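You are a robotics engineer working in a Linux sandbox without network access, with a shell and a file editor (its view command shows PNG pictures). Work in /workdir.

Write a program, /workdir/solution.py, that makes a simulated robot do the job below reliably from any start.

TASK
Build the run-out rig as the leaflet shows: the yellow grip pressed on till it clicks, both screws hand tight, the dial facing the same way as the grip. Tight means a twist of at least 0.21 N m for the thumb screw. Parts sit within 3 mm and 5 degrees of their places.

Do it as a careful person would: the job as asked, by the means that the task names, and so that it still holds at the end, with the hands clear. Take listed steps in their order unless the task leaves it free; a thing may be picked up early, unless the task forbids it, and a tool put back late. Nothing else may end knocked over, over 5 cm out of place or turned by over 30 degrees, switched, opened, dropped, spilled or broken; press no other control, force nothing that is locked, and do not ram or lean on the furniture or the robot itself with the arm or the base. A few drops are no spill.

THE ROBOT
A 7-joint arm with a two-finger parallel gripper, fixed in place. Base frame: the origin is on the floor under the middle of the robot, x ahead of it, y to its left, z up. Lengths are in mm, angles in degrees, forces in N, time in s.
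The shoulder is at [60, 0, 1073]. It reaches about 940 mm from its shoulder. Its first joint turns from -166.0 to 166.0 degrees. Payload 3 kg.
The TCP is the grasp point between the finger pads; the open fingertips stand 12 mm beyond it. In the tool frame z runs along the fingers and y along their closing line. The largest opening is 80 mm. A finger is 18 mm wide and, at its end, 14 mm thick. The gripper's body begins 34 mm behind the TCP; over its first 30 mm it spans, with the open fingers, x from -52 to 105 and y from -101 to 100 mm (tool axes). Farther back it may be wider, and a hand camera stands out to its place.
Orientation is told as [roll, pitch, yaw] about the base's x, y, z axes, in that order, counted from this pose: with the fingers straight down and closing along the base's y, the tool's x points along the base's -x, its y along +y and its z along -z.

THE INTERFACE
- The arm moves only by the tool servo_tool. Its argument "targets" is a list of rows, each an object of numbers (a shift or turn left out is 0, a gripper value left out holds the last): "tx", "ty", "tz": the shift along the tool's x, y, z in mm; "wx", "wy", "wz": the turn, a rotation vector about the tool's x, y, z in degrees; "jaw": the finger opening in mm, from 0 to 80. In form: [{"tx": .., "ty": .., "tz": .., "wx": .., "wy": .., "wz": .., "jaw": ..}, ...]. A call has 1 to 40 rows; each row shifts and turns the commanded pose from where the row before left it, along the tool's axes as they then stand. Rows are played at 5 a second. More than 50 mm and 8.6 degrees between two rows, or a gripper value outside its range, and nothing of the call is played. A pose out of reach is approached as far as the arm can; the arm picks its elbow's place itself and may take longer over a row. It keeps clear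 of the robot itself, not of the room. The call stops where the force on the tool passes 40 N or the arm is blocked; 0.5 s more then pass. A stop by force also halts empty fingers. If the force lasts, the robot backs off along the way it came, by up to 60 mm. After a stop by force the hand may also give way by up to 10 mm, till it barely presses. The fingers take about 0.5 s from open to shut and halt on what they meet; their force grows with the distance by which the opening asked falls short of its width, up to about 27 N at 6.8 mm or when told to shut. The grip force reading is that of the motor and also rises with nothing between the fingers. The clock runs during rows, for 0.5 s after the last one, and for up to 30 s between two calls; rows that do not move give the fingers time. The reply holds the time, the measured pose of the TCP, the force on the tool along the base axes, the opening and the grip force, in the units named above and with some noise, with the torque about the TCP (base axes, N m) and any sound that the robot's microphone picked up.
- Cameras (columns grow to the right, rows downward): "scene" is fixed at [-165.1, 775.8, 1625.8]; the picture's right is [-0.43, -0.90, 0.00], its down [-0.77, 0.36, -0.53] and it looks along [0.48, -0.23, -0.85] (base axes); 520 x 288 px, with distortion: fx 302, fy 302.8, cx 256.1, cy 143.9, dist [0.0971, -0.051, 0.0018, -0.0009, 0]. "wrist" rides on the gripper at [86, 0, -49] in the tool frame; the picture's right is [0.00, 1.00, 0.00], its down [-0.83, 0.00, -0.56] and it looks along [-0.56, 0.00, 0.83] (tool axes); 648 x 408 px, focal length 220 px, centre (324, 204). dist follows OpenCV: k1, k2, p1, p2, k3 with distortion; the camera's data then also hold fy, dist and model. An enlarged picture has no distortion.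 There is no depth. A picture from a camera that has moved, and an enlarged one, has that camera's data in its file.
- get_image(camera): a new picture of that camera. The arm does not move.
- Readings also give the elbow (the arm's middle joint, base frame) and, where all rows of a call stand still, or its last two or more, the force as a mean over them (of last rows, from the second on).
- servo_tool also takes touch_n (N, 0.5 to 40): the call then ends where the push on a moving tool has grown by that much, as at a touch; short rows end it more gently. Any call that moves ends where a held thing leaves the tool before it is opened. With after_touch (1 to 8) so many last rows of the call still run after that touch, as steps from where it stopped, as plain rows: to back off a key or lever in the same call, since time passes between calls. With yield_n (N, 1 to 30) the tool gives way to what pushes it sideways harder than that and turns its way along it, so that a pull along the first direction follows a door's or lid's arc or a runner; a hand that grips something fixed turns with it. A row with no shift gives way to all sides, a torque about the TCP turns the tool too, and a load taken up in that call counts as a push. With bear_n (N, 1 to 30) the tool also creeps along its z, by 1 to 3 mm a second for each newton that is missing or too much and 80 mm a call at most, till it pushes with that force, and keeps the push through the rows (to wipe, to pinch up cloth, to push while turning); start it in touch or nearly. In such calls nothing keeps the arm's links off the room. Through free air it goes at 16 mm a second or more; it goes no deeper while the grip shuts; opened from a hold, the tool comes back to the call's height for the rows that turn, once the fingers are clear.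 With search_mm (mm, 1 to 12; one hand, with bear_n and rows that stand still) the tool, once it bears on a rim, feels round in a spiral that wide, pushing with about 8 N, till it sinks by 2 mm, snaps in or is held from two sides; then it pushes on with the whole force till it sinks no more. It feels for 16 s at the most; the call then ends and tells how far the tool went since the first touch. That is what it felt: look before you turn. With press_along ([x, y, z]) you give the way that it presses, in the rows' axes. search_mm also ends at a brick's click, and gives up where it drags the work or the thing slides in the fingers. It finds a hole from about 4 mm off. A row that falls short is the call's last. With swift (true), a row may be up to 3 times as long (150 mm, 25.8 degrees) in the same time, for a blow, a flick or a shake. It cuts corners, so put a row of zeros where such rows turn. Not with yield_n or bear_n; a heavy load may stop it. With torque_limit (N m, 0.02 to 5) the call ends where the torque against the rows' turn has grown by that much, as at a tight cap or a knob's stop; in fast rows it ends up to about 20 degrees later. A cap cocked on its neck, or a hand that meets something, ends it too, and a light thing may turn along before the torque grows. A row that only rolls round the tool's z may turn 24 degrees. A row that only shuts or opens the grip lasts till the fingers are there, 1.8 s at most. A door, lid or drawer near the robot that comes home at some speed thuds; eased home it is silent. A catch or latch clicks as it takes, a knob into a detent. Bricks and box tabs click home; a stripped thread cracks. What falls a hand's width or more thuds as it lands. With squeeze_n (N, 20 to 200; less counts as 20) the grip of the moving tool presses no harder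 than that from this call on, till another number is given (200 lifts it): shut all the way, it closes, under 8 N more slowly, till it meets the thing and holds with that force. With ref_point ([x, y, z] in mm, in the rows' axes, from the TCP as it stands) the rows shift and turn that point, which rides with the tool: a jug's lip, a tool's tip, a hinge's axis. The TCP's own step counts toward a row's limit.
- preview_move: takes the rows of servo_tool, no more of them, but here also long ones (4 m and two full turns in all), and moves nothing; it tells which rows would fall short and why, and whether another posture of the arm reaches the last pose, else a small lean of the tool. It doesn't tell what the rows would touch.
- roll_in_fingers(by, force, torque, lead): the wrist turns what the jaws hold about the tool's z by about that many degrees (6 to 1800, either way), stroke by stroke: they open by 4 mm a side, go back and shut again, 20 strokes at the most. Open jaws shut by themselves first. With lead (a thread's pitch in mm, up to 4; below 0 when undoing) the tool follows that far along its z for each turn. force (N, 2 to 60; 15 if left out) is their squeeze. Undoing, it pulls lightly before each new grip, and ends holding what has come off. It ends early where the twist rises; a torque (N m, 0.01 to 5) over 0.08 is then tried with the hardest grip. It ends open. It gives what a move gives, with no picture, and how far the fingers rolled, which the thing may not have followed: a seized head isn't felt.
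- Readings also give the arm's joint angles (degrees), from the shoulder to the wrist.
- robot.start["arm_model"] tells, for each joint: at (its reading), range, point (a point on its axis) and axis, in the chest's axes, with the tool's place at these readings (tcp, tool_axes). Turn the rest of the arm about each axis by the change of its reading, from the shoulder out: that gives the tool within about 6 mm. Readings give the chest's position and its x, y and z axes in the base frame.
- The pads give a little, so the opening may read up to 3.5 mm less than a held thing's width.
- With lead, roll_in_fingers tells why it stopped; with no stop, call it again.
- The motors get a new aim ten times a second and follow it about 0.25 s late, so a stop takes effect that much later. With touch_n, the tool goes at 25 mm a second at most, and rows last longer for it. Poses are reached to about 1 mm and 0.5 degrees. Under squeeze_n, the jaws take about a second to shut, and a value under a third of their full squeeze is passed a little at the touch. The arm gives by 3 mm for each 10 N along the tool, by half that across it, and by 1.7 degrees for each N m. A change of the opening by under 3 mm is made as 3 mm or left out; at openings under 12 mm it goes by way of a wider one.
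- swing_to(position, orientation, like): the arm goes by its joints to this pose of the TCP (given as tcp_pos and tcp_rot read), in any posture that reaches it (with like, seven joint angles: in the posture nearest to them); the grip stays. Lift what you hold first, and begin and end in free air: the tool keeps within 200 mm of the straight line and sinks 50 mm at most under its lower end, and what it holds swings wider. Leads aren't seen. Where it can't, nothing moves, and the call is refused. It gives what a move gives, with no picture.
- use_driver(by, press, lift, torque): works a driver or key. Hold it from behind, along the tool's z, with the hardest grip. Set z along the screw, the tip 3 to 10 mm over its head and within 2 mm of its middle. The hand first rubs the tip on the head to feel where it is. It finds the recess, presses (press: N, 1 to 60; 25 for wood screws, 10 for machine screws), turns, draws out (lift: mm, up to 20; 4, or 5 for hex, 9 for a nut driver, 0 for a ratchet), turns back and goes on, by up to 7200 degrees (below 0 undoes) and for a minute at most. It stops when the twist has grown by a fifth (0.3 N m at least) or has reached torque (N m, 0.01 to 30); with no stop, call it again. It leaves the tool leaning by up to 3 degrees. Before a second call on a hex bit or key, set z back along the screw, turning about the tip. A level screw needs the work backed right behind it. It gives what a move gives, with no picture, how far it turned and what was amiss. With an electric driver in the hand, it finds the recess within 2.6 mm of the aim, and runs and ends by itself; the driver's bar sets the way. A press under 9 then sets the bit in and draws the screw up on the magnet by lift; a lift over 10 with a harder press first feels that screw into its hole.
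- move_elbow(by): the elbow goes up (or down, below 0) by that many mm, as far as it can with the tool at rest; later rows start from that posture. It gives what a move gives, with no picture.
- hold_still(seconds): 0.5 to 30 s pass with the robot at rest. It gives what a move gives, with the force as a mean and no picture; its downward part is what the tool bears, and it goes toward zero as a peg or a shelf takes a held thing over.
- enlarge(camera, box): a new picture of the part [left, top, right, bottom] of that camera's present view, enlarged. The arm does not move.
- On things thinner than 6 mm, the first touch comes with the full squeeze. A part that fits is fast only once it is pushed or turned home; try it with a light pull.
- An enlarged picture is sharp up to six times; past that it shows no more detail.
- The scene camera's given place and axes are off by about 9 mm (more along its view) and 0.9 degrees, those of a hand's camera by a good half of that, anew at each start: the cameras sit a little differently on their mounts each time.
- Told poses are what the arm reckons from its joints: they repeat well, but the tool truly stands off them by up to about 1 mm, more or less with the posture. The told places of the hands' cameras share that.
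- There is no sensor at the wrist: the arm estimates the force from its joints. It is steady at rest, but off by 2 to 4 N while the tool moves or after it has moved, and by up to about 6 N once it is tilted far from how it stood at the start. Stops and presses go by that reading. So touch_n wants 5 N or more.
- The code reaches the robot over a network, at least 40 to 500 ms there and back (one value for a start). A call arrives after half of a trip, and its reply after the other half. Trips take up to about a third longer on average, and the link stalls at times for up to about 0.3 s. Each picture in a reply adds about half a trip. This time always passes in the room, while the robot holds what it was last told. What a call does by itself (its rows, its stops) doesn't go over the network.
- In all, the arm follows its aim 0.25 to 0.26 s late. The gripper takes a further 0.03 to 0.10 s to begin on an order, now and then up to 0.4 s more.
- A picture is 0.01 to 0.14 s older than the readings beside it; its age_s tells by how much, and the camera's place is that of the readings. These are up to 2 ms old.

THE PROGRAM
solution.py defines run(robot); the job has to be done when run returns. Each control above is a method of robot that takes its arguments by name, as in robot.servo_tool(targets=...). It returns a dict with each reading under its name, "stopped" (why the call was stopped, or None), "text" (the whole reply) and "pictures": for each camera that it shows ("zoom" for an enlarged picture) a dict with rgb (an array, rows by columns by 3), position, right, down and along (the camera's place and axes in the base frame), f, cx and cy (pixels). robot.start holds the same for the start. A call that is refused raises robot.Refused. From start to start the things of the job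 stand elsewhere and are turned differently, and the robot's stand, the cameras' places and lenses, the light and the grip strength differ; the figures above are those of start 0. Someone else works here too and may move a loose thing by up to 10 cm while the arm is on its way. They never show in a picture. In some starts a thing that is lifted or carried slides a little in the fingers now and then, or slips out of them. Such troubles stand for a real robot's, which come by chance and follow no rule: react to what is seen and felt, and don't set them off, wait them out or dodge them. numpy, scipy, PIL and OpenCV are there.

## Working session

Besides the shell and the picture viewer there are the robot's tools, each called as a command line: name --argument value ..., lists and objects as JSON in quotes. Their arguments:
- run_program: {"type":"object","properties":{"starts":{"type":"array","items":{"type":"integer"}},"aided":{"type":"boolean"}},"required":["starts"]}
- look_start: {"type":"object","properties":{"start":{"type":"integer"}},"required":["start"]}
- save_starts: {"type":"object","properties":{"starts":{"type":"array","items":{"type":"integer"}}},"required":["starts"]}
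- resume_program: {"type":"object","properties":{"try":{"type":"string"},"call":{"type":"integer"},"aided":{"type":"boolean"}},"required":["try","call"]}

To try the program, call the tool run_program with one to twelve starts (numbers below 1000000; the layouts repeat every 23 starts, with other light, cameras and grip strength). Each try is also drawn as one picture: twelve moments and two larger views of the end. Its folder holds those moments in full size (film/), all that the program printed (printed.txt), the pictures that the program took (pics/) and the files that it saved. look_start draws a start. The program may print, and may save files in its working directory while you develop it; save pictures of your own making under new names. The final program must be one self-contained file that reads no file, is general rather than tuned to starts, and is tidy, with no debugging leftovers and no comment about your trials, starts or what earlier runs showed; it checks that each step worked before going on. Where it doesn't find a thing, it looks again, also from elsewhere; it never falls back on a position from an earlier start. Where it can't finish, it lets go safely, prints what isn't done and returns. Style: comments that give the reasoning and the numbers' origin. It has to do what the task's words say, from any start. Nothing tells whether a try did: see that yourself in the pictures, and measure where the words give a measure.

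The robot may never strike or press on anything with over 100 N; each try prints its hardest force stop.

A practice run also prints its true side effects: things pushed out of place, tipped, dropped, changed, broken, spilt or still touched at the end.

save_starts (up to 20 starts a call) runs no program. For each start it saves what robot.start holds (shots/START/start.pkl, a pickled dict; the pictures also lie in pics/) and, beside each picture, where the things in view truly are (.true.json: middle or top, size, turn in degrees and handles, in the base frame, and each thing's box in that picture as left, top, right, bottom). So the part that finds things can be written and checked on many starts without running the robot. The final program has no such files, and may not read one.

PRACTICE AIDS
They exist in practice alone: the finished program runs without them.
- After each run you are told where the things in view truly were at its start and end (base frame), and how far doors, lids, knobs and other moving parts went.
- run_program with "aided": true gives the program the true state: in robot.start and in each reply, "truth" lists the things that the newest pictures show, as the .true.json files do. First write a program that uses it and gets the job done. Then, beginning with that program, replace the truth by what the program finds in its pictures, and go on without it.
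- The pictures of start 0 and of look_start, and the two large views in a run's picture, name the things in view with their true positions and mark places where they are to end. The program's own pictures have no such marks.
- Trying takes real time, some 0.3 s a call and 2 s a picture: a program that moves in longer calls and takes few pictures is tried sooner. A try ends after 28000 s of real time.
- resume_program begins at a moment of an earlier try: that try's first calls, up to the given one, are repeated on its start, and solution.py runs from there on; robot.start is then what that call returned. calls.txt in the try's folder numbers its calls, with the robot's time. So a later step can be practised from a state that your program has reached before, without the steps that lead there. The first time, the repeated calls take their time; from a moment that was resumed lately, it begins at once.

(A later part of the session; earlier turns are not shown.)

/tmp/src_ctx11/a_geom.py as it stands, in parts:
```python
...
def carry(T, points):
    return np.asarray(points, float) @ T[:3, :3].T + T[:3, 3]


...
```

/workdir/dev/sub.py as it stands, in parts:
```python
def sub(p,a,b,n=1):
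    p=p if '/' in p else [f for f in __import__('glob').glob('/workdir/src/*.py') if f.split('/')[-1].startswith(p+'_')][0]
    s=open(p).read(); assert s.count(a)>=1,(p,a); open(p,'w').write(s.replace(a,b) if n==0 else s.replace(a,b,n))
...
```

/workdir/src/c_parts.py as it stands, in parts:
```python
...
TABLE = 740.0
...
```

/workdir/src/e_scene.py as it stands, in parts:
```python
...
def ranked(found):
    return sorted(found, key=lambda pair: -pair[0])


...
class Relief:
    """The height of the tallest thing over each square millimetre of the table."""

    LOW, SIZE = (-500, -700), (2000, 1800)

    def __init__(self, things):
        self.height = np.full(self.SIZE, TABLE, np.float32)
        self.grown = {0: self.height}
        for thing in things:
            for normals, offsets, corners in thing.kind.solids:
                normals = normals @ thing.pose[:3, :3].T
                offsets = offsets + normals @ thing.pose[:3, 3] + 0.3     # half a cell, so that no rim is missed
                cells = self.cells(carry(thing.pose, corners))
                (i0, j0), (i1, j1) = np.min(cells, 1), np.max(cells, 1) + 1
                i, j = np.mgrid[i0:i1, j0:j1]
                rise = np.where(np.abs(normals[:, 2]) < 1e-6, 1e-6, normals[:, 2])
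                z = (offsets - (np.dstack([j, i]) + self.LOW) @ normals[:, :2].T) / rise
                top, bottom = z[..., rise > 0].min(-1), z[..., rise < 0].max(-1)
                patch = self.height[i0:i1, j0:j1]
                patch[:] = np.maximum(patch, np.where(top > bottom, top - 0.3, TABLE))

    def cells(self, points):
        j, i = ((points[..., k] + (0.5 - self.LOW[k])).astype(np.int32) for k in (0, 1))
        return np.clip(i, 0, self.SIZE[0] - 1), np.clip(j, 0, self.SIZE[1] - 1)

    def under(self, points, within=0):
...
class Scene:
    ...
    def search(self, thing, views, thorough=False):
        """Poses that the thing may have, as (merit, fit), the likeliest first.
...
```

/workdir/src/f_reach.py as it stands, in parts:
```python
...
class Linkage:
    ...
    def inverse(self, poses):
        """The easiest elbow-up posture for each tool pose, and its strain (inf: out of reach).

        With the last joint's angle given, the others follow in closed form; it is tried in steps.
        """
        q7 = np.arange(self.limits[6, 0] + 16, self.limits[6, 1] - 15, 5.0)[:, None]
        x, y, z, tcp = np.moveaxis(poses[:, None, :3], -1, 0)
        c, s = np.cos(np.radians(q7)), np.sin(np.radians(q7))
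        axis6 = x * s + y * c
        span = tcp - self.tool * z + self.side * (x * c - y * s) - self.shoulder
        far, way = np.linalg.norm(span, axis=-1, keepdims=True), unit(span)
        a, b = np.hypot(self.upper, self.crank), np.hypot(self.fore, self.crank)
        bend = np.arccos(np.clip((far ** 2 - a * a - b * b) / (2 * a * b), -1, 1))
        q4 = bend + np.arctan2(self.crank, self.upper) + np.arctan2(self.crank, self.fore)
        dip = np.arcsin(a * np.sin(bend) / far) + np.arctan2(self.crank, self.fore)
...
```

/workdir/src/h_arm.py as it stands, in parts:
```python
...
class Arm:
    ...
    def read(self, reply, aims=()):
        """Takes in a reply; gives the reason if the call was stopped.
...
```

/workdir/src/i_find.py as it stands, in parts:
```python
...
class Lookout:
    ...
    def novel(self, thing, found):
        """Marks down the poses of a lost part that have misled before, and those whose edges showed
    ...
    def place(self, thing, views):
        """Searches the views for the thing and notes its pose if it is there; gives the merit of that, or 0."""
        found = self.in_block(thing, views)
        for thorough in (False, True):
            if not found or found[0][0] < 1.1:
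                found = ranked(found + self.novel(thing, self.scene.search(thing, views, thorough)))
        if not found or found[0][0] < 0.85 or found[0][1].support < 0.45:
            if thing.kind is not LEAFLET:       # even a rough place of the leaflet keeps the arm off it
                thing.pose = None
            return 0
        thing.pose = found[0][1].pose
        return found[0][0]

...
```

```bash
cd /workdir; sed -n 1,300p src/j_job.py
```

```text
# ---------------------------------------------------------------- the job

BAR_AXIS = PLATE + 18 + 6 * np.sqrt(2)      # a 12 mm bar in a square notch
BAR_BUTT = STOP_Y - 8
PILLAR_FOOT = PLATE - 6
BRIDGE_TOP = PILLAR_FOOT + 52 + 12
SCREW_RUN = 5.0                             # from resting on its thread down to the bridge
# N m. Even a weak grip reaches the first twist; the second adds a margin as far as the fingers hold.
TIGHT, FIRM = 0.22, 0.33

# Where to try again if a part comes down on a rim, in mm across and along the closing line.
# The camera judges the first of these directions less well; the chamfers catch about 1 mm.
PECKS = [(0, 0), (1.4, 0), (-1.4, 0), (0, 1.3), (0, -1.3), (2.8, 0), (-2.8, 0),
         (1.5, 1.5), (-1.5, -1.5), (1.5, -1.5), (-1.5, 1.5)]


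class Step:
    """A part and its seat on the base.

    depth is how far short of the seat the part may first touch something, rim how far short of
    it the close fit begins.
    """

    def __init__(self, name, kind, seat, rim, depth=None):
        self.name, self.kind, self.seat, self.rim, self.depth = name, kind, seat, rim, depth or rim


STEPS = [Step("rear vee block", VEE, shift(0, VEE_Y[0], PLATE), 9),
         Step("front vee block", VEE, shift(0, VEE_Y[1], PLATE), 9),
         Step("end stop", STOP, shift(0, STOP_Y, PLATE), 9),
         Step("test bar", BAR, shift(0, BAR_BUTT - 3, BAR_AXIS) @ FACING_FRONT, 8, 18),
         Step("grip", GRIP, shift(0, BAR_BUTT - 134, BAR_AXIS) @ FACING_FRONT, 14, 18),
         Step("first pillar", PILLAR, shift(POST_X, POST_Y, PILLAR_FOOT), 6),
         Step("second pillar", PILLAR, shift(-POST_X, POST_Y, PILLAR_FOOT), 6),
         Step("bridge", BRIDGE, shift(0, POST_Y, BRIDGE_TOP - 12), 7),
         Step("first screw", SCREW, shift(POST_X, POST_Y, PILLAR_FOOT), 59, 64),
         Step("second screw", SCREW, shift(-POST_X, POST_Y, PILLAR_FOOT), 59, 64),
         Step("bush", BUSH, shift(0, POST_Y, BRIDGE_TOP - 11), 11),
         Step("dial", DIAL, shift(0, POST_Y, BRIDGE_TOP + 12 - 37), 23, 37)]
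BUILDS_ON = {BAR: (STOP,), GRIP: (STOP, BAR), PILLAR: (PILLAR,), BRIDGE: (PILLAR,), SCREW: (BRIDGE,), DIAL: (BUSH,)}


def off_the_table(tool, width):
    """The tool pose, raised if need be to keep the fingertips off the table, on which they would jam."""
    return shift(z=max(0, 2.3 - finger_room(Relief([]), tool[None], width, 0)[0])) @ tool


class Job:
    def __init__(self, robot):
        self.arm, self.scene = Arm(robot), Scene()
        self.look, self.planner = Lookout(self.arm, self.scene), Planner(self.arm.linkage, self.scene)
        self.base = self.scene.base
        self.fitted = {}        # the thing that each step has put in
        self.done = set()       # the other tasks that are finished
        self.upset = False      # whether a setback has left the hand and the table in doubt

    # ------------------------------------------------------------ measuring

    def slide(self, fitting):
        """The likeliest pose of a part that has slid or swung far, yet is still between the pads."""
        arm, kind, fits = self.arm, self.arm.load.kind, []
        now, tcp = arm.pose @ arm.load.pose, arm.pose[:3, 3]
        view = arm.close_up(carry(now, kind.corners), 30)
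        offsets = np.mgrid[-36:37:2, 0:1, -36:37:2].reshape(3, -1).T @ arm.pose[:3, :3].T
        poses = [about(tcp, turn(arm.pose[:3, 1], swing)) @ now for swing in range(-60, 61, 4)]
        scores = np.array([([1, 0.3, 0] @ self.scene.scores(kind, T, offsets, [view], 1.5))
                           * kind.contains(carry(inv(T), tcp - offsets), 4) for T in poses])
        scores -= 1e-3 * np.linalg.norm(offsets, axis=1)
        for _ in range(8):
            k, i = np.unravel_index(scores.argmax(), scores.shape)
            scores[max(k - 1, 0):k + 2, np.linalg.norm(offsets - offsets[i], axis=1) < 5] = 0
            fits.append(fit(kind, shift(*offsets[i]) @ poses[k], [view], **fitting))
        return max(fits, key=lambda f: f.proof).pose

    def measure_load(self):
        """Measures how the part sits in the fingers, between which it may have slid or swung; gives the view."""
        arm, load = self.arm, self.arm.load
        now, tcp = arm.pose @ load.pose, arm.pose[:3, 3]
        fitting = dict(doubt=[1.5, 0.4, 1.5, 0.7, 2.5, 0.7], blockers=self.scene.blockers(), axes=arm.pose, pivot=tcp)
        starts = [shift(z=slide) @ about(tcp, turn(arm.pose[:3, 1], swing)) @ now
                  for slide, swing in [(0, 0), (-4, 0), (-8, 0), (4, 0), (0, 4), (0, -4)]]
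        found, _, view = self.look.measure(load.kind, starts, **fitting)
        if found.proof < 0.62:
            far = self.look.measure(load.kind, [self.slide(fitting)], **fitting)[0]
            # A highlight along bare steel can pass for its outline, so this has to be clearly better.
            found = far if far.proof > 0.5 and far.evidence > found.evidence + 14 else found
        # The bar may point at the camera and show few clean edges, but its vees forgive much.
        seen = found.proof > FAIR or (load.kind is BAR and found.support > 0.45)
        if not seen or abs(arm.width - load.width) > 2:
            raise Setback(f"the {load.kind.name} has shifted in the fingers")
        load.pose = inv(arm.pose) @ found.pose
        return view

    def measure_rig(self):
        """The base's pose as it appears from here: the arm's reckoning differs with its posture."""
        arm, pose = self.arm, self.base.pose
        carried = [(arm.load.kind, arm.pose @ arm.load.pose)] if arm.load else []
        for thing in [self.base] + [t for t in self.scene.all(BRIDGE) if t.seat is not None]:
            seat = UP if thing is self.base else thing.seat
            starts = [pose @ shift(x, y) @ seat for x, y in ((0, 0), (3, 0), (-3, 0), (0, 3), (0, -3))]
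            found = self.look.measure(thing.kind, starts, [1, 1, 0.4, 0.1, 0.1, 0.5],
                                      self.scene.blockers(thing) + carried)[0]
            if found.proof > FAIR:
                pose = found.pose @ inv(seat)
            elif found.count > 100:
                raise Setback(f"the {thing.kind.name} is no longer where it was")
        return pose

    def check(self, thing, step, goal):
        """Makes sure that a part sits in its seat, looking from elsewhere too if it seems not to."""
        kind, seat, views = thing.kind, inv(self.base.pose) @ thing.pose, []
        # The bar is free to slide lengthwise; the other parts can stick above their seats.
        out, doubt, play = (-Y, [0.8, 2.5, 0.8], 4) if kind is BAR else (Z, [0.8, 0.8, 2.5], 2.5)
        for attempt in range(3):
            if attempt:
                self.look.vantage(carry(thing.pose, kind.bulk), 150, views, [thing])
                goal = self.measure_rig() @ seat
            starts = [shift(*self.base.pose[:3, :3] @ out * gap) @ goal for gap in (0, 4, 8, -3)]
            found, colour, view = self.look.measure(kind, starts, doubt + [2, 2, 2], self.scene.blockers(thing),
                                                    axes=self.base.pose)
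            views.append(view)
            seen = found.proof > (FAIR if colour > 0.3 else SURE)
            if seen and near(found.pose @ shift(*kind.middle), goal @ shift(*kind.middle), play, 3.5):
                return
        thing.pose = found.pose if seen else None
        raise Setback(f"the {step.name} is not in its seat")

    # ------------------------------------------------------------ taking and leaving

    def come_down(self, tool, thing):
        """Lowers the fingers beside a thing."""
        arm, tool = self.arm, off_the_table(tool, self.arm.width)
        aim = arm.home_in(tool, -Z, (45, 32, 22))
        if arm.move(aim, step=5, touch_n=8) and (arm.pose - tool)[2, 3] > 2.5:
            raise Setback(f"a finger has met something beside the {thing.kind.name}")

    def grip(self, thing, tool, width, gap):
        """Comes down round a thing with that gap beside each finger, and shuts the fingers on it."""
        arm = self.arm
        arm.jaws(width + 2 * gap)
        self.come_down(tool, thing)
        arm.jaws(0)
        if abs(arm.width - width + 0.7) > 2.5:      # the pads give a little
            if arm.width < 2 and thing.seat is None:
                thing.lose()
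            arm.jaws(width + 2 * gap)
            raise Setback(f"the {thing.kind.name} is not between the fingers")

    def take(self, thing, plan):
        """Takes hold of a thing as planned; gives False if a close look calls for another plan."""
        arm, relief = self.arm, self.look.relief()
        hover = shift(z=70) @ levelled(np.array([thing.pose @ plan.grasp]))[0]
        arm.jaws(80 if finger_room(relief, hover[None], 80, 8)[0] > 10 else plan.width + 5)
        arm.travel(hover, relief)
        self.look.confirm(thing)
        relief = self.look.relief()
        (cost,), (gap,), (tool,) = self.planner.approaches(relief, np.array([thing.pose @ plan.grasp]),
                                                           np.array([plan.width]), thing.askew)
        if np.isinf(cost):
            return False
        if not near(arm.pose, shift(z=70) @ tool, 10, 8):
            arm.travel(shift(z=70) @ tool, relief)
        self.grip(thing, tool, plan.width, gap)
        # The fingers centre and square the part; in their plane it stays where it lay.
        miss = to_six(inv(tool) @ arm.pose) * (1, 0, 1, 0, 1, 0)
        arm.load, thing.pose = Load(thing, inv(plan.grasp @ from_six(miss)), arm.width), None
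        return True

    def tool_for(self, goal):
        """The tool pose that puts the held part at the goal; a round part is not spun for that."""
        load = self.arm.load
        if not load.kind.period:
            now = self.arm.pose @ load.pose
            goal = frame(*(swing_onto(now[:3, 2], goal[:3, 2]) @ now)[:3, :3].T, goal[:3, 3])
        return goal @ inv(load.pose)

    def let_go(self, pose, opening):
        arm = self.arm
        arm.load.thing.pose, arm.load = pose, None
        arm.jaws(opening)
        arm.rise(70)
        if finger_room(self.look.relief(), arm.pose[None], 80, 8)[0] > 10:
            arm.jaws(80)        # out of the camera's way

    def lay_down(self, goal, opening):
        """Lays the held part down for a new grasp."""
        arm = self.arm
        arm.travel(shift(z=40) @ goal @ inv(arm.load.pose), self.look.relief())
        planned = self.tool_for(goal)
        with suppress(Setback):     # it is then laid down by touch alone
            self.measure_load()
        tool = off_the_table(shift(z=-1) @ self.tool_for(goal), arm.width)      # whatever has slid
        if not arm.move(shift(z=9) @ tool, step=5, touch_n=8):
            arm.move(tool, step=1.5, touch_n=6)
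        pose = tool @ arm.load.pose
        pose[2, 3] -= self.look.relief().room(pose[None], arm.load.kind.corners, 0)[0]
        self.let_go(pose if near(tool, planned, 10, 10) else None, opening)

    def draw_bar(self, block):
        """Draws the bar most of the way out of its block; puts it back and gives False if the block comes along.

        The light block locks on a bar that leans away from its middle, and frees itself from one that
        leans towards it.
        """
        arm, start, hole = self.arm, self.arm.aim, (BAR_HOLE, 0, 30)
        leaning = about(carry(block.pose, (BAR_HOLE, 0, 17)), turn(block.pose[:3, 1], 1.5)) @ start
        arm.move(leaning, shift(*(20 * Z + 1.5 * block.pose[:3, 0])) @ leaning, step=3)
        found = self.look.measure(WHITE_BLOCK, [shift(z=h) @ block.pose for h in (0, 10, 20)], [2, 2, 3, 1, 2, 1],
                                  [(BAR, arm.pose @ arm.load.pose)], axes=block.pose)[0]
        if carry(found.pose - block.pose, hole)[2] < 7:
            return True
        arm.move(start, step=3, touch_n=10)
        self.let_go(block.pose @ BAR_IN_BLOCK, 30)
        return False

    def drag(self, plan, riders):
        """Slides the held block aside over the table, with whatever stands in it."""
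        arm, load = self.arm, self.arm.load
        before = arm.pose @ load.pose
        arm.move(plan.goal @ inv(before) @ arm.aim, step=4)
        for rider in riders:
            rider.pose = arm.pose @ load.pose @ inv(before) @ rider.pose
        self.let_go(arm.pose @ load.pose, plan.release)

    def shove(self, thing):
        """Pushes a part that no grasp reaches out into the open."""
        arm, push = self.arm, self.planner.shove(thing)
        if push is None:
            raise Setback(f"no grasp reaches the {thing.kind.name}")
        tool, move = push
        arm.jaws(0)
        arm.travel(shift(z=70) @ tool, self.look.relief())
        self.come_down(tool, thing)
        arm.move(shift(z=2) @ move @ arm.aim, step=3, touch_n=10)       # sinking fingers would wedge it on the table
        gone = (arm.pose - tool)[:3, 3] * (1, 1, 0)
        thing.pose = shift(*gone - 8 * unit(gone)) @ thing.pose     # the fingers began 8 mm clear of it
        thing.pose[2, 3] -= self.look.relief(thing).room(thing.pose[None], thing.kind.hull, 0)[0]
        arm.move(shift(*-4 * unit(gone)) @ arm.aim, shift(*70 * Z - 4 * unit(gone)) @ arm.aim, step=12)
        arm.jaws(80)

    # ------------------------------------------------------------ fitting

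    def marks(self, step):
        """The halts on a part's way in, in mm short of its seat."""
        spacing = 1
        if step.kind is GRIP:       # its way takes room on the table, of which the leaflet may leave little
            leaflet = Relief(t for t in self.scene.known() if t.kind is LEAFLET)
            outset = self.base.pose @ shift(y=-45) @ step.seat
            spacing = 0.7 if leaflet.room(outset[None], GRIP.hull, 0)[0] > 0 else 0.3
        return step.depth + spacing * np.array([14, 10, 7, 4.5, 2.5])

    def slide_in(self, step, tool, aim, way):
        """Lowers the held part into its seat; gives whether it is in far enough to be let go."""
        # Slowly over the rim and onto the seat, as (mm short of it, mm a row); a long shank goes faster in between.
        arm, legs = self.arm, [(step.rim - 4, 1.5), *[(5, 3)] * (step.rim > 20), (-1.5, 1.5)]
        gap = (tool - arm.pose)[:3, 3] @ way
        for force in (10, 18):      # a chamfer takes the firmer push to draw the part aside
            for short, pace in legs:
                if gap > short and arm.move(shift(*-short * way) @ aim, step=pace, touch_n=force):
                    break
            gap = (tool - arm.pose)[:3, 3] @ way
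            if gap < 2:
                break
        return gap < step.rim - 3

    def press_on(self, step, tool, aim, way):
        """Presses the grip onto the bar till it clicks; gives whether it did.

        That takes about 12 N, at which the end stop leans back on its pins by 5 mm. From about
        17 N on it rides up off them, so the push grows by a millimetre at a time.
        """
        arm, idle, clicked = self.arm, self.arm.force, False
        for ahead in [*range(-17, 0, 3), *range(0, 20)]:
            arm.move(shift(*ahead * way) @ aim, step=1.5, rest=1)
            past, push = (arm.pose - tool)[:3, 3] @ way, (idle - arm.force) @ way
            clicked = any(word in str(arm.reply.get("heard")) for word in ("snap", "click"))
            if clicked or past > 7 or (push > 7 and past < -5):
                break
        if past > 7 and not clicked:
            arm.move(shift(*-self.marks(step)[0] * way) @ aim, step=5)
            raise Setback("the grip does not click")
        # Drawing back to the seat lets the stop stand upright again, with the bar just clear of it.
        for _ in range(4 if clicked else 0):
            past = (arm.pose - tool)[:3, 3] @ way + 0.3
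            if past < 0.5:
                break
            ahead -= max(past, ahead - 3)
            arm.move(shift(*ahead * way) @ aim, step=1.5, rest=1)
        return clicked

    def fit_in(self, step, plan, seat):
        """Carries the held part to its seat and puts it in; gives the seat's pose as it appears there."""
        arm, load, relief = self.arm, self.arm.load, self.look.relief()
        way = self.base.pose[:3, 1] if step.kind is GRIP else -Z
        planned, marks = plan.goal @ inv(load.pose), self.marks(step)
        arm.travel(shift(*(18 * Z - marks[0] * way)) @ planned, relief)
        views = [self.measure_load()]
        if load.kind.sockets and right_way_round(load.kind, arm.pose @ load.pose, views) is False:
```

```bash
cd /workdir; sed -n 300,570p src/j_job.py
```

```text
        if load.kind.sockets and right_way_round(load.kind, arm.pose @ load.pose, views) is False:
            load.pose = load.kind.turned_over(load.pose)
            raise Setback(f"the {step.name} is held the wrong way round")
        goal = self.measure_rig() @ seat
        pecks = PECKS[:2 if step.kind is BAR else None]     # a vee is hard to miss
        for k, peck in enumerate(pecks):
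            sides = np.array([np.cross(arm.pose[:3, 1], way), arm.pose[:3, 1]])
            tool = self.tool_for(shift(*peck @ sides) @ goal)
            (cost,), _ = arm.linkage.cost(relief, tool[None], np.array([arm.width]))
            if np.isinf(cost) and not near(tool, planned, 6, 4):
                raise Setback(f"the {load.kind.name} has shifted too far in the fingers")
            aim = arm.home_in(tool, way, marks, load.pose[:3, 3])
            idle = arm.force
            if (self.press_on if step.kind is GRIP else self.slide_in)(step, tool, aim, way):
                self.let_go(plan.goal, plan.release)
                return goal
            felt = sides @ (arm.force - idle)
            if k == 0 and np.linalg.norm(felt) > 3:     # a chamfer pushes the part towards its seat
                pecks.insert(1, 1.2 * unit(felt))
            arm.move(shift(*-marks[0] * way) @ aim, step=5)
            self.measure_load()
        raise Setback(f"the {step.name} does not go in")

    def next_carry(self, step):
        """The thing to carry next for a step, and the plan; it may be a neighbour that is in the way.

        The plan is None if no grasp reaches the part.
        """
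        kind, seat = step.kind, self.base.pose @ step.seat
        seats, run_up = [(seat, 0)], -self.marks(step)[0] * self.base.pose[:3, 1] if kind is GRIP else None
        if kind is DIAL:    # it may go in facing any way, at the price of being turned afterwards
            seats += [(seat @ turn(Z, a), 1.5) for a in range(20, 360, 20)]
        parts = sorted((t for t in self.scene.loose() if t.kind is kind), key=lambda t: t.distance(seat[:3, 3]))
        # One that was dropped may be lying in the seat.
        if not parts or any(t.pose is None and t.last is not None for t in self.scene.all(kind)):
            raise Setback(f"a {kind.name} is not found")
        for part in parts:
            riders = self.scene.riders(part)
            plan = self.planner.transfer(riders[0], []) if riders else self.planner.transfer(part, seats, run_up)
            if plan:
                return (riders or [part])[0], plan
        for part in parts:
            carry_away = self.planner.hindrance(part, seats, run_up)
            if carry_away:
                return carry_away
        return parts[0], None

    def install(self, step):
        """Brings a part to its seat, with as many changes of grasp as that takes."""
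        if self.base.pose is None:
            raise Setback("the base plate is not found")
        looked = False
        for _ in range(10):
            thing, plan = self.next_carry(step)
            if plan is None:    # seen from afar, it may only have seemed to lie too close to others
                if looked:
                    self.shove(thing)
                self.look.vantage(carry(thing.pose, thing.kind.bulk), 170, [], [thing])
                self.look.confirm(thing)
                looked = True
                continue
            riders = self.scene.riders(thing)
            holders = [t for t in self.scene.loose() if t.kind is WHITE_BLOCK and thing in self.scene.riders(t)]
            if not self.take(thing, plan) or (thing.kind is BAR and holders and not self.draw_bar(*holders)):
                continue
            if thing.kind in HOLDERS:
                self.drag(plan, riders)
                continue
            if self.arm.rise(36, step=8):
                raise Setback(f"the {thing.kind.name} does not come up")
            if not plan.final:
                self.lay_down(plan.goal, plan.release)
                continue
            seat = inv(self.base.pose) @ plan.goal
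            try:
                goal = self.fit_in(step, plan, seat)
            except Setback:
                goal = plan.goal
                aside = np.hypot(*(carry(goal, step.kind.middle) - thing.last)[:2])
                if self.arm.load or step.kind is GRIP or aside > 10:
                    raise
                self.arm.rise(70)       # it has slipped out right over its seat, and may have fallen into it
                self.arm.jaws(80)
                thing.pose = goal
            if step.kind is not GRIP:       # its click is its proof; it then moves with the bar
                self.check(thing, step, goal)
            thing.seat, self.fitted[step] = seat, thing
            return
        raise Setback(f"no way was found to carry the {step.name}")

    # ------------------------------------------------------------ working on fitted parts

    def go_over(self, thing, grasps, width, swing):
        """Goes over a fitted part for a grasp that can swing round it; gives the grasp and the base's pose."""
        grasp = self.planner.twist(thing, grasps, width, swing)
        if grasp is None:
            raise Setback(f"no grasp reaches the {thing.kind.name}")
        self.arm.jaws(80)
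        self.arm.travel(shift(z=65) @ thing.pose @ grasp, self.look.relief())
        return grasp, self.measure_rig()

    def recheck(self, step):
        """Checks a part that was fitted earlier; if it has left its seat, its step is due again."""
        thing = self.fitted[step]
        self.look.vantage(carry(thing.pose, thing.kind.bulk), 150, [], [thing])
        goal = self.measure_rig() @ thing.seat
        try:
            self.check(thing, step, goal)
        except Setback:
            thing.seat = None
            del self.fitted[step]
            raise

    def settle_bar(self):
        """Slides the bar by its grip till it lies just clear of the end stop."""
        arm, grip = self.arm, self.fitted[STEPS[4]]
        grasps = [T @ shift(z=9) @ turn(Y, tilt) @ TOOL_DOWN for T in GRIP.twins(UP) for tilt in range(0, 360, 10)]
        for _ in range(4):
            self.look.vantage(carry(grip.pose, GRIP.bulk), 150, [], [grip])
            rig = self.measure_rig()
            seat, way = rig @ grip.seat, rig[:3, 1]
            found = self.look.measure(GRIP, [shift(*way * d) @ seat for d in (0, -4, 4, -8, -12, -16, -20)],
                                      [0.8, 3, 0.5, 0.5, 0.5, 0.5], self.scene.blockers(grip), axes=rig)[0]
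            short = (seat - found.pose)[:3, 3] @ way
            if found.proof < FAIR:
                raise Setback("the grip is not seen on the bar")
            if -1 < short < 1.8:
                return
            grip.pose = self.base.pose @ inv(rig) @ found.pose
            grasp, there = self.go_over(grip, grasps, 30, (0, 0))
            self.grip(grip, there @ inv(rig) @ found.pose @ grasp, 30, 8)
            arm.move(shift(*way * (short - 0.3)) @ arm.aim, step=1.5, touch_n=6)
            grip.pose = self.base.pose @ grip.seat
            arm.jaws(46)
            arm.rise(65)
        raise Setback("the bar does not come to lie at the end stop")

    def tighten(self, step):
        """Runs a screw down and tightens it, holding its head from above."""
        arm, screw = self.arm, self.fitted[step]
        # At this height the fingertips stay 4 mm over the bridge when the screw is home.
        grasps = [shift(z=85) @ turn(Z, a) @ TOOL_DOWN for a in range(0, 360, 20)]
        grasp, rig = self.go_over(screw, grasps, 28, (-110, 110))
        seat = rig @ screw.seat
        found = self.look.measure(SCREW, [seat @ shift(z=-d) for d in (0, 3, 5)], [0.5, 0.5, 2, 0.5, 0.5, 0.5],
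                                  self.scene.blockers(screw))[0]
        self.grip(screw, shift(z=np.clip((found.pose - seat)[2, 3], -SCREW_RUN, 0)) @ seat @ grasp, 28, 8)
        for _ in range(4):      # the thread's pitch is 1 mm
            stopped = arm.read(arm.robot.roll_in_fingers(by=900, lead=1, torque=TIGHT))
            if stopped:
                break
        tight = "torque asked" in str(stopped)
        if tight:
            arm.read(arm.robot.roll_in_fingers(by=40, lead=1, torque=FIRM))
        arm.jaws(44)
        arm.rise(65)
        if not tight:
            raise Setback(f"the {step.name} has not come tight ({stopped})")
        arm.jaws(80)
        screw.pose = self.base.pose @ screw.seat @ shift(z=-SCREW_RUN)
        self.check(screw, step, self.measure_rig() @ screw.seat @ shift(z=-SCREW_RUN))
        screw.seat = screw.seat @ shift(z=-SCREW_RUN)

    def face_dial(self):
        """Turns the dial in its bush till it faces the way of the grip."""
        arm, dial = self.arm, self.fitted[STEPS[-1]]
        # Across the bezel, 7 mm over its middle, so that the palm clears the dial's cap.
        grasps = [shift(0, -4, 78) @ turn(Z, a) @ TOOL_DOWN for a in (90, -90)]
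        for _ in range(6):
            swing = -heading(dial.seat[:3, 0])
            if self.planner.twist(dial, grasps, 56, (0, swing)) is None:
                swing /= 2      # the wrist hasn't the range for all of it at once
            grasp, rig = self.go_over(dial, grasps, 56, (0, swing))
            found = self.look.measure(DIAL, [rig @ dial.seat @ turn(Z, a) for a in (0, -10, 10)],
                                      [0.8, 0.8, 1, 1, 1, 8], self.scene.blockers(dial))[0]
            if found.proof < FAIR:
                raise Setback("the dial is not seen in its bush")
            facing = heading((inv(rig) @ found.pose)[:3, 0])
            if abs(facing) < 2:
                return
            swing += (heading(dial.seat[:3, 0]) - facing + 180) % 360 - 180
            pose = rig @ STEPS[-1].seat @ turn(Z, facing)
            self.grip(dial, pose @ grasp, 56, 8)
            start, axis = arm.aim, pose[:3, 3] + (arm.aim - arm.pose)[:3, 3]
            arm.move(*[about(axis, turn(Z, a)) @ start for a in np.linspace(0, swing, 2 + int(abs(swing) / 7))[1:]])
            dial.seat = STEPS[-1].seat @ turn(Z, facing - rotvec(inv(start) @ arm.pose)[2])
            dial.pose = self.base.pose @ dial.seat
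            arm.jaws(72)
            arm.rise(65)
        raise Setback("the dial does not come to face the front")

    # ------------------------------------------------------------ the whole

    def clear_hand(self):
        """Lays down whatever the hand holds, and draws it up."""
        arm = self.arm
        if arm.load:
            if arm.pose[2, 3] < TABLE + 220:
                arm.rise(60)
            goal = self.planner.resting_place(arm.load.thing, arm.load.pose, arm.width)
            if goal is None:    # as it is, then, with its lowest point on the table
                goal = arm.pose @ arm.load.pose
                corners = carry(goal, arm.load.kind.corners)
                foot = np.r_[corners.mean(0)[:2], corners[:, 2].min()]
                goal = shift(*self.planner.free_spot(arm.load.thing) - foot) @ goal
            self.lay_down(goal, arm.width + 18)
        elif arm.width > 2 and arm.reply["grasp_force"] > 10:       # it has hold of a fitted part
            arm.jaws(arm.width + 16)
        arm.rise(max(0, TABLE + 270 - arm.pose[2, 3]), step=20)     # 100 mm over the finished rig
        if finger_room(self.look.relief(), arm.pose[None], 80, 8)[0] > 10:
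            arm.jaws(80)

    def recover(self, step, wide):
        """Clears the hand and looks anew after a setback. At the rig, it may have upset what the step builds on."""
        at_rig = self.base.pose is not None and np.hypot(*(self.arm.pose - self.base.pose)[:2, 3]) < 180
        self.clear_hand()
        for earlier in list(self.fitted) if step and at_rig else []:
            if earlier.kind in BUILDS_ON.get(step.kind, ()):
                with suppress(Setback):     # its step is then due again
                    self.recheck(earlier)
        if self.done:
            self.look.refresh(wide)

    def tasks(self):
        """What there is to do, in the leaflet's order, as (name, step or None, action)."""
        tasks = [("finding the parts", None, self.look.take_stock)]
        for step in STEPS:
            tasks.append((f"fitting the {step.name}", step, partial(self.install, step)))
            if step.kind is GRIP:
                tasks += [("checking the end stop", None, partial(self.recheck, STEPS[2])),
                          ("laying the bar at its stop", None, self.settle_bar)]
            if step is STEPS[9]:
                tasks += [(f"tightening the {s.name}", None, partial(self.tighten, s)) for s in STEPS[8:10]]
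        return tasks + [("turning the dial to the front", None, self.face_dial),
                        ("making sure that the bar is still at its stop", None, self.settle_bar)]

    def build(self):
        """Works through the tasks, starting afresh after a setback; gives those that are left undone."""
        setbacks = Counter()
        while True:
            left = [task for task in self.tasks() if task[0] not in self.done and task[1] not in self.fitted]
            if not left or setbacks[left[0][0]] >= 8:
                return [name for name, _, _ in left]
            name, step, action = left[0]
            try:
                if self.upset:
                    self.recover(step, wide=setbacks[name] > 1)
                    self.upset = False
                    continue        # an earlier step may be due again
                action()
                if step is None:
                    self.done.add(name)
            except Exception as setback:     # whatever went wrong, the hand is then cleared safely
                print(f"Setback in {name}: {setback}.")
                setbacks[name] += 1
                self.upset = True


def run(robot):
    job = Job(robot)
    left = job.build()
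    try:
        job.clear_hand()
    except Exception as setback:
        print(f"Setback in clearing the hand: {setback}.")
    print("Not done: " + ", ".join(left) + "." if left else "The rig is built.")
```

```bash
cd /workdir; cat > /tmp/rss.py <<'E'
import sys, resource, atexit, runpy
atexit.register(lambda: print('peak MB', resource.getrusage(resource.RUSAGE_SELF).ru_maxrss//1024))
f=sys.argv[1]; sys.argv=sys.argv[1:]
runpy.run_path(f, run_name='__main__')
E
export OMP_NUM_THREADS=1
python3 /tmp/rss.py solution.py
(time python3 /tmp/rss.py dev/plan.py 14) 2>&1 | tail -8 &
(time python3 /tmp/rss.py dev/plan.py 5) 2>&1 | tail -8 ; wait
```

```text
peak MB 92
5 18 bloc 9>9(0.1)|stop 18>18(0.6)|bar 54>36(4.6)|grip 27>63(3.1)|pill 9>9(0.1)|brid 9>9(0.5)|scre 37>45(4.1)|scre 10>72(4.4)|dial 27>63(4.5)|turn 80 [True, True, True]
peak MB 376

real	0m18.686s
user	0m16.723s
sys	0m1.630s
14 40 bloc 9>9(0.1)|bar black block1>1(0.2)[ 10.16 -43.8    0.41   0.09   0.13  12.  ] 72>18(4.4)|grip 27>64(6.2) 1>0(0.4)|SETTLE 10|scre 18>63(4.1)|scre 17>17(5.3) 37>45(1.4)|dial 0>0(7.1) 36>54(3.6)|turn -0 [True, True, True]
peak MB 412

real	0m40.334s
user	0m36.997s
sys	0m3.116s
```

```bash
cd /workdir; export OMP_NUM_THREADS=1; sed -n 1,80p src/b_shape.py; cat dev/sub.py; cat dev/build.py; (python3 dev/plan.py 0 2 6 11 > /tmp/planA1.txt 2>&1 & python3 dev/plan.py 3 7 12 15 > /tmp/planA2.txt 2>&1; wait); cat /tmp/planA?.txt
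```

```text
# ---------------------------------------------------------------- part models

class Shape:
    """A rigid thing: sharp edges and round outlines to fit, convex solids to hide and to hit."""

    def __init__(self, name):
        self.name = name
        self.points, self.tangents = np.zeros((0, 3)), np.zeros((0, 3))
        self.bulges = np.zeros((0, 3))      # from a rounded edge's core line out to its crest
        self.faces = np.zeros((0, 3))       # for a hole's rim, the normal of the face that it is in
        self.rods = []      # (middle of one end, middle of the other, radius)
        self.solids = []    # (outward normals, offsets, corners)

    def _add(self, points, tangents, at, bulge=(0, 0, 0), face=(0, 0, 0)):
        self.points = np.vstack([self.points, carry(at, points)])
        self.tangents = np.vstack([self.tangents, tangents @ at[:3, :3].T])
        self.bulges = np.vstack([self.bulges, np.tile(at[:3, :3] @ bulge, (len(points), 1))])
        self.faces = np.vstack([self.faces, np.tile(at[:3, :3] @ face, (len(points), 1))])

    def line(self, a, b, at=np.eye(4), gap=1.5, bulge=(0, 0, 0)):
        a, b = np.array(a, float), np.array(b, float)
        n = max(2, int(np.linalg.norm(b - a) / gap))
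        s = (np.arange(n)[:, None] + 1) / (n + 1)
        self._add(a + s * (b - a), np.tile(unit(b - a), (n, 1)), at, bulge)
        return self

    def ring(self, radius, z, at=np.eye(4), gap=1.5, face=(0, 0, 0)):
        a = np.linspace(0, 2 * np.pi, max(12, int(2 * np.pi * radius / gap)), endpoint=False)
        c, s = np.cos(a), np.sin(a)
        self._add(np.c_[radius * c, radius * s, z + 0 * a], np.c_[-s, c, 0 * a], at, face=face)
        return self

    def hole(self, radius, z, at=np.eye(4), gap=1.5):
        """The rim of a hole, which doesn't show in a face that is seen nearly edge-on."""
        return self.ring(radius, z, at, gap, Z)

    def contains(self, points, margin):
        """Which points lie inside the shape grown by a margin."""
        return np.any([(points @ n.T < o + margin).all(1) for n, o, _ in self.solids], 0)

    def solid(self, outline, z0, z1, at=np.eye(4)):
        """A convex prism over an anticlockwise outline."""
        p = np.array(outline, float)
        side = unit((np.roll(p, -1, 0) - p) @ [[0, -1], [1, 0]])
        normals = np.vstack([np.c_[side, 0 * side[:, 0]], -Z, Z]) @ at[:3, :3].T
        offsets = np.r_[(side * p).sum(1), -z0, z1] + normals @ at[:3, 3]
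        corners = np.vstack([np.c_[p, np.full(len(p), z)] for z in (z0, z1)])
        self.solids.append((normals, offsets, carry(at, corners)))
        return self

    def wire(self, outline, z0, z1, at=np.eye(4), gap=1.5):
        """The edges of a prism."""
        for a, b in zip(outline, outline[1:] + outline[:1]):
            self.line((*a, z0), (*b, z0), at, gap).line((*a, z1), (*b, z1), at, gap)
            self.line((*a, z0), (*a, z1), at, gap)
        return self

    def block(self, xs, ys, zs, at=np.eye(4)):
        """A box that hides and collides but has no edges to fit."""
        (x0, x1), (y0, y1) = sorted(xs), sorted(ys)
        return self.solid([(x1, y1), (x0, y1), (x0, y0), (x1, y0)], *zs, at)

    def box(self, x, y, z0, z1, rounding, gap=1.5):
        """A box about the z axis, with rounded edges."""
        core = np.array([x, y, z1 - z0]) / 2 - rounding
        for k in range(3):
            for signs in itertools.product((1, -1), repeat=2):
                out, along = np.insert(signs, k, 0), np.eye(3)[k]
                self.line((out - along) * core, (out + along) * core, shift(z=(z0 + z1) / 2), gap,
                          rounding * unit(out))
        return self.block((-x / 2, x / 2), (-y / 2, y / 2), (z0, z1))

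    def rod(self, radius, z0, z1, at=np.eye(4), rims=(0, 0), gap=1.5):
        """A cylinder; rims gives each end's chamfer, or None where no edge shows."""
        a = np.linspace(0, 2 * np.pi, 16, endpoint=False)
        lo, hi = (0 if c is None else c for c in rims)
        self.solid(radius * np.c_[np.cos(a), np.sin(a)], z0, z1, at)
        self.rods.append((carry(at, Z * (z0 + lo)), carry(at, Z * (z1 - hi)), radius))
def sub(p,a,b,n=1):
    p=p if '/' in p else [f for f in __import__('glob').glob('/workdir/src/*.py') if f.split('/')[-1].startswith(p+'_')][0]
    s=open(p).read(); assert s.count(a)>=1,(p,a); open(p,'w').write(s.replace(a,b) if n==0 else s.replace(a,b,n))
def cut(p,a,b,new):
    p=p if '/' in p else [f for f in __import__('glob').glob('/workdir/src/*.py') if f.split('/')[-1].startswith(p+'_')][0]
    s=open(p).read(); i=s.index(a); j=s.index(b,i); open(p,'w').write(s[:i]+new+s[j:])
# usage: build.py [harness.py] [state.pkl] : concatenates src (+ a practice harness, + a saved state) into solution.py
import glob,sys,base64
s=''.join(open(f).read() for f in sorted(glob.glob('/workdir/src/[a-z]_*.py')))
if len(sys.argv)>1:
    st=base64.b64encode(open(sys.argv[2],'rb').read()).decode() if len(sys.argv)>2 else ''
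    s+=f'\n\nSTATE="{st}"\n'+open('/workdir/dev/log.py').read()+open(sys.argv[1]).read()
compile(s,'solution.py','exec'); open('/workdir/solution.py','w').write(s)
0 27 bloc 18>18(1.2)|grip 45>45(5.9) 18>18(0.6)|SETTLE 10|scre 17>8(9.1) 46>36(1.7)|scre 8>8(5.4) 37>45(1.5)|bush 9>9(0.5)|dial 36>54(5.1)|turn 140 [True, True, True]
2 38 bloc 0>0(3.3) 27>27(0.7)|bar 72>18(3.0)|brid 9>9(0.7)|scre 8>8(7.1) 37>45(1.6)|scre 0>1(6.0) 37>45(1.4)|bush 9>9(0.8)|dial 36>54(5.5)|turn 40 [True, True, True]
6 18 stop 9>9(0.1)|bar 72>18(4.5)|grip 18>72(3.5)|scre 9>8(9.7) 37>45(3.0)|scre 37>45(1.3)|dial 27>63(4.7)|turn 140 [True, True, True]
11 25 bloc 9>9(0.1)|stop 9>9(0.1)|bar 72>18(3.6)|grip 45>45(4.3)|pill 1>0(0.0)|scre 8>8(8.2) 37>45(1.4)|scre 37>45(1.3)|dial 45>45(5.9)|turn -0 [True, True, True]
26 27 bloc 18>18(0.8)|bloc 9>9(0.3)|stop 0>0(2.5)|bar 72>18(3.0)|grip 27>63(5.9)|SETTLE 10|pill 9>9(0.2)|brid 9>9(0.9)|scre 10>72(3.8)|scre 1>1(7.2) 37>45(1.4)|bush 9>9(0.5)|dial 0>0(5.8) 36>54(2.7)|turn 0 [True, True, True]
7 23 bar 72>18(4.4)|grip 27>63(4.4)|SETTLE 10|pill 18>18(0.3)|pill 9>9(0.1)|scre 9>8(8.2) 37>45(1.4)|scre 27>54(2.9)|dial 0>0(9.0) 36>54(4.0)|turn -160 [True, True, True]
12 30 bloc 1>0(0.0)|bloc test bar63>27(2.7) 27>27(2.6)|scre 8>8(4.5) 1>1(4.3) 37>45(1.3)|scre 37>45(1.4)|dial 36>54(4.0)|turn 100 [True, True, True]
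15 37 bloc 9>9(1.2)|bloc 9>9(0.1)|stop 18>18(0.3)|bar 72>18(3.0)|pill 18>18(0.3)|pill 9>9(0.1)|brid 9>9(2.4)|scre 8>8(4.8) 37>45(1.4)|scre 10>72(3.1)|dial 0>0(6.8) 45>45(3.4)|turn -0 [True, True, True]
```

```bash
cd /workdir; export OMP_NUM_THREADS=1; grep -n "def corners" -A4 src/b_shape.py; python3 - <<'E'
exec(open('dev/sub.py').read())
sub('e','''    """The height of the tallest thing over each square millimetre of the table."""

    LOW, SIZE = (-500, -700), (2000, 1800)

    def __init__(self, things):
        self.height = np.full(self.SIZE, TABLE, np.float32)
        self.grown = {0: self.height}
''','''    """The height of the tallest thing over each square millimetre of the table."""

    RIM = 142       # the bare table that the map includes round the things: more than any clearance asked for

    def __init__(self, things):
        things = list(things)
        spread = np.vstack([carry(t.pose, t.kind.corners) for t in things] or [Z])[:, :2]
        self.low = np.floor(spread.min(0)) - self.RIM
        self.height = np.full((spread.max(0) + self.RIM - self.low).astype(int)[::-1], TABLE, np.float32)
        self.grown = {0: self.height}
''')
sub('e','np.dstack([j, i]) + self.LOW)','np.dstack([j, i]) + self.low)')
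sub('e','''        j, i = ((points[..., k] + (0.5 - self.LOW[k])).astype(np.int32) for k in (0, 1))
        return np.clip(i, 0, self.SIZE[0] - 1), np.clip(j, 0, self.SIZE[1] - 1)
''','''        return tuple(np.clip((points[..., k] + (0.5 - self.low[k])).astype(np.int32), 0, size - 1)
                     for k, size in zip((1, 0), self.height.shape))
''')
sub('f','''        """
        q7 = np.arange(''','''        """
        if len(poses) > 200:    # in batches, to spare memory
            return tuple(map(np.concatenate, zip(*map(self.inverse, np.array_split(poses, 1 + len(poses) // 200)))))
        q7 = np.arange(''')
sub('i','''                found = ranked(found + self.novel(thing, self.scene.search(thing, views, thorough)))
        if not found or''','''                found = ranked(found + self.novel(thing, self.scene.search(thing, views, thorough)))
        for view in views:      # the search's maps take much memory and are soon made anew
            view.maps.clear()
        if not found or''')
E
(python3 /tmp/rss.py dev/plan.py 0 2 6 11 > /tmp/planB1.txt 2>&1 & python3 /tmp/rss.py dev/plan.py 3 7 12 15 > /tmp/planB2.txt 2>&1; wait); for k in 1 2; do diff <(cut -d' ' -f1,3- /tmp/planA$k.txt) <(cut -d' ' -f1,3- /tmp/planB$k.txt); cut -c1-10 /tmp/planB$k.txt; tail -1 /tmp/planB$k.txt; done
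(python3 /tmp/rss.py /tmp/det2.py 14 /tmp/d14b.json) 2>&1 | tail -2 &
(python3 /tmp/rss.py /tmp/det2.py 5 /tmp/d5b.json) 2>&1 | tail -2 ; wait; cmp /tmp/d14a.json /tmp/d14b.json; cmp /tmp/d5a.json /tmp/d5b.json
```

```text
89:    def corners(self):
90-        return np.vstack([s[2] for s in self.solids])
91-
92-    @cached_property
93-    def middle(self):
4a5
> peak 176
0 16 bloc 
2 23 bloc 
6 10 stop 
11 14 bloc
peak MB 17
peak MB 176
4a5
> peak 157
26 15 bloc
7 13 bar 7
12 17 bloc
15 20 bloc
peak MB 15
peak MB 157
leaflet 1.433 138 240 0 | base 1.415 140 240 0 | white block 1.484 140 240 0 | black block 1.508 140 240 0 | bridge 1.328 140 240 0 | dial 1.296 140 240 0 | end stop 1.461 140 240 0 | grip 1.36 140 240 0 | bush 1.343 140 240 0 | pillar 1.383 140 240 0 | pillar 1.339 140 240 0 | test bar 1.304 140 240 0 | vee block 1.353 140 240 0 | vee block 1.335 140 240 0 | thumb screw 1.21 140 240 0 | thumb screw 1.111 140 240 0 | 39.47712230682373
peak MB 240
leaflet 1.426 139 230 0 | base 1.425 142 230 0 | white block 1.471 138 230 0 | black block 1.5 146 230 0 | bridge 1.421 146 230 0 | dial 1.275 150 230 0 | end stop 1.277 150 230 0 | grip 1.332 150 230 0 | bush 1.347 150 230 0 | pillar 1.363 162 230 0 | pillar 1.273 150 230 0 | test bar 1.216 150 230 0 | vee block 1.305 150 230 0 | vee block 1.304 150 230 0 | thumb screw 1.28 165 230 0 | thumb screw 1.226 150 230 0 | 41.281755208969116
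peak MB 230
```

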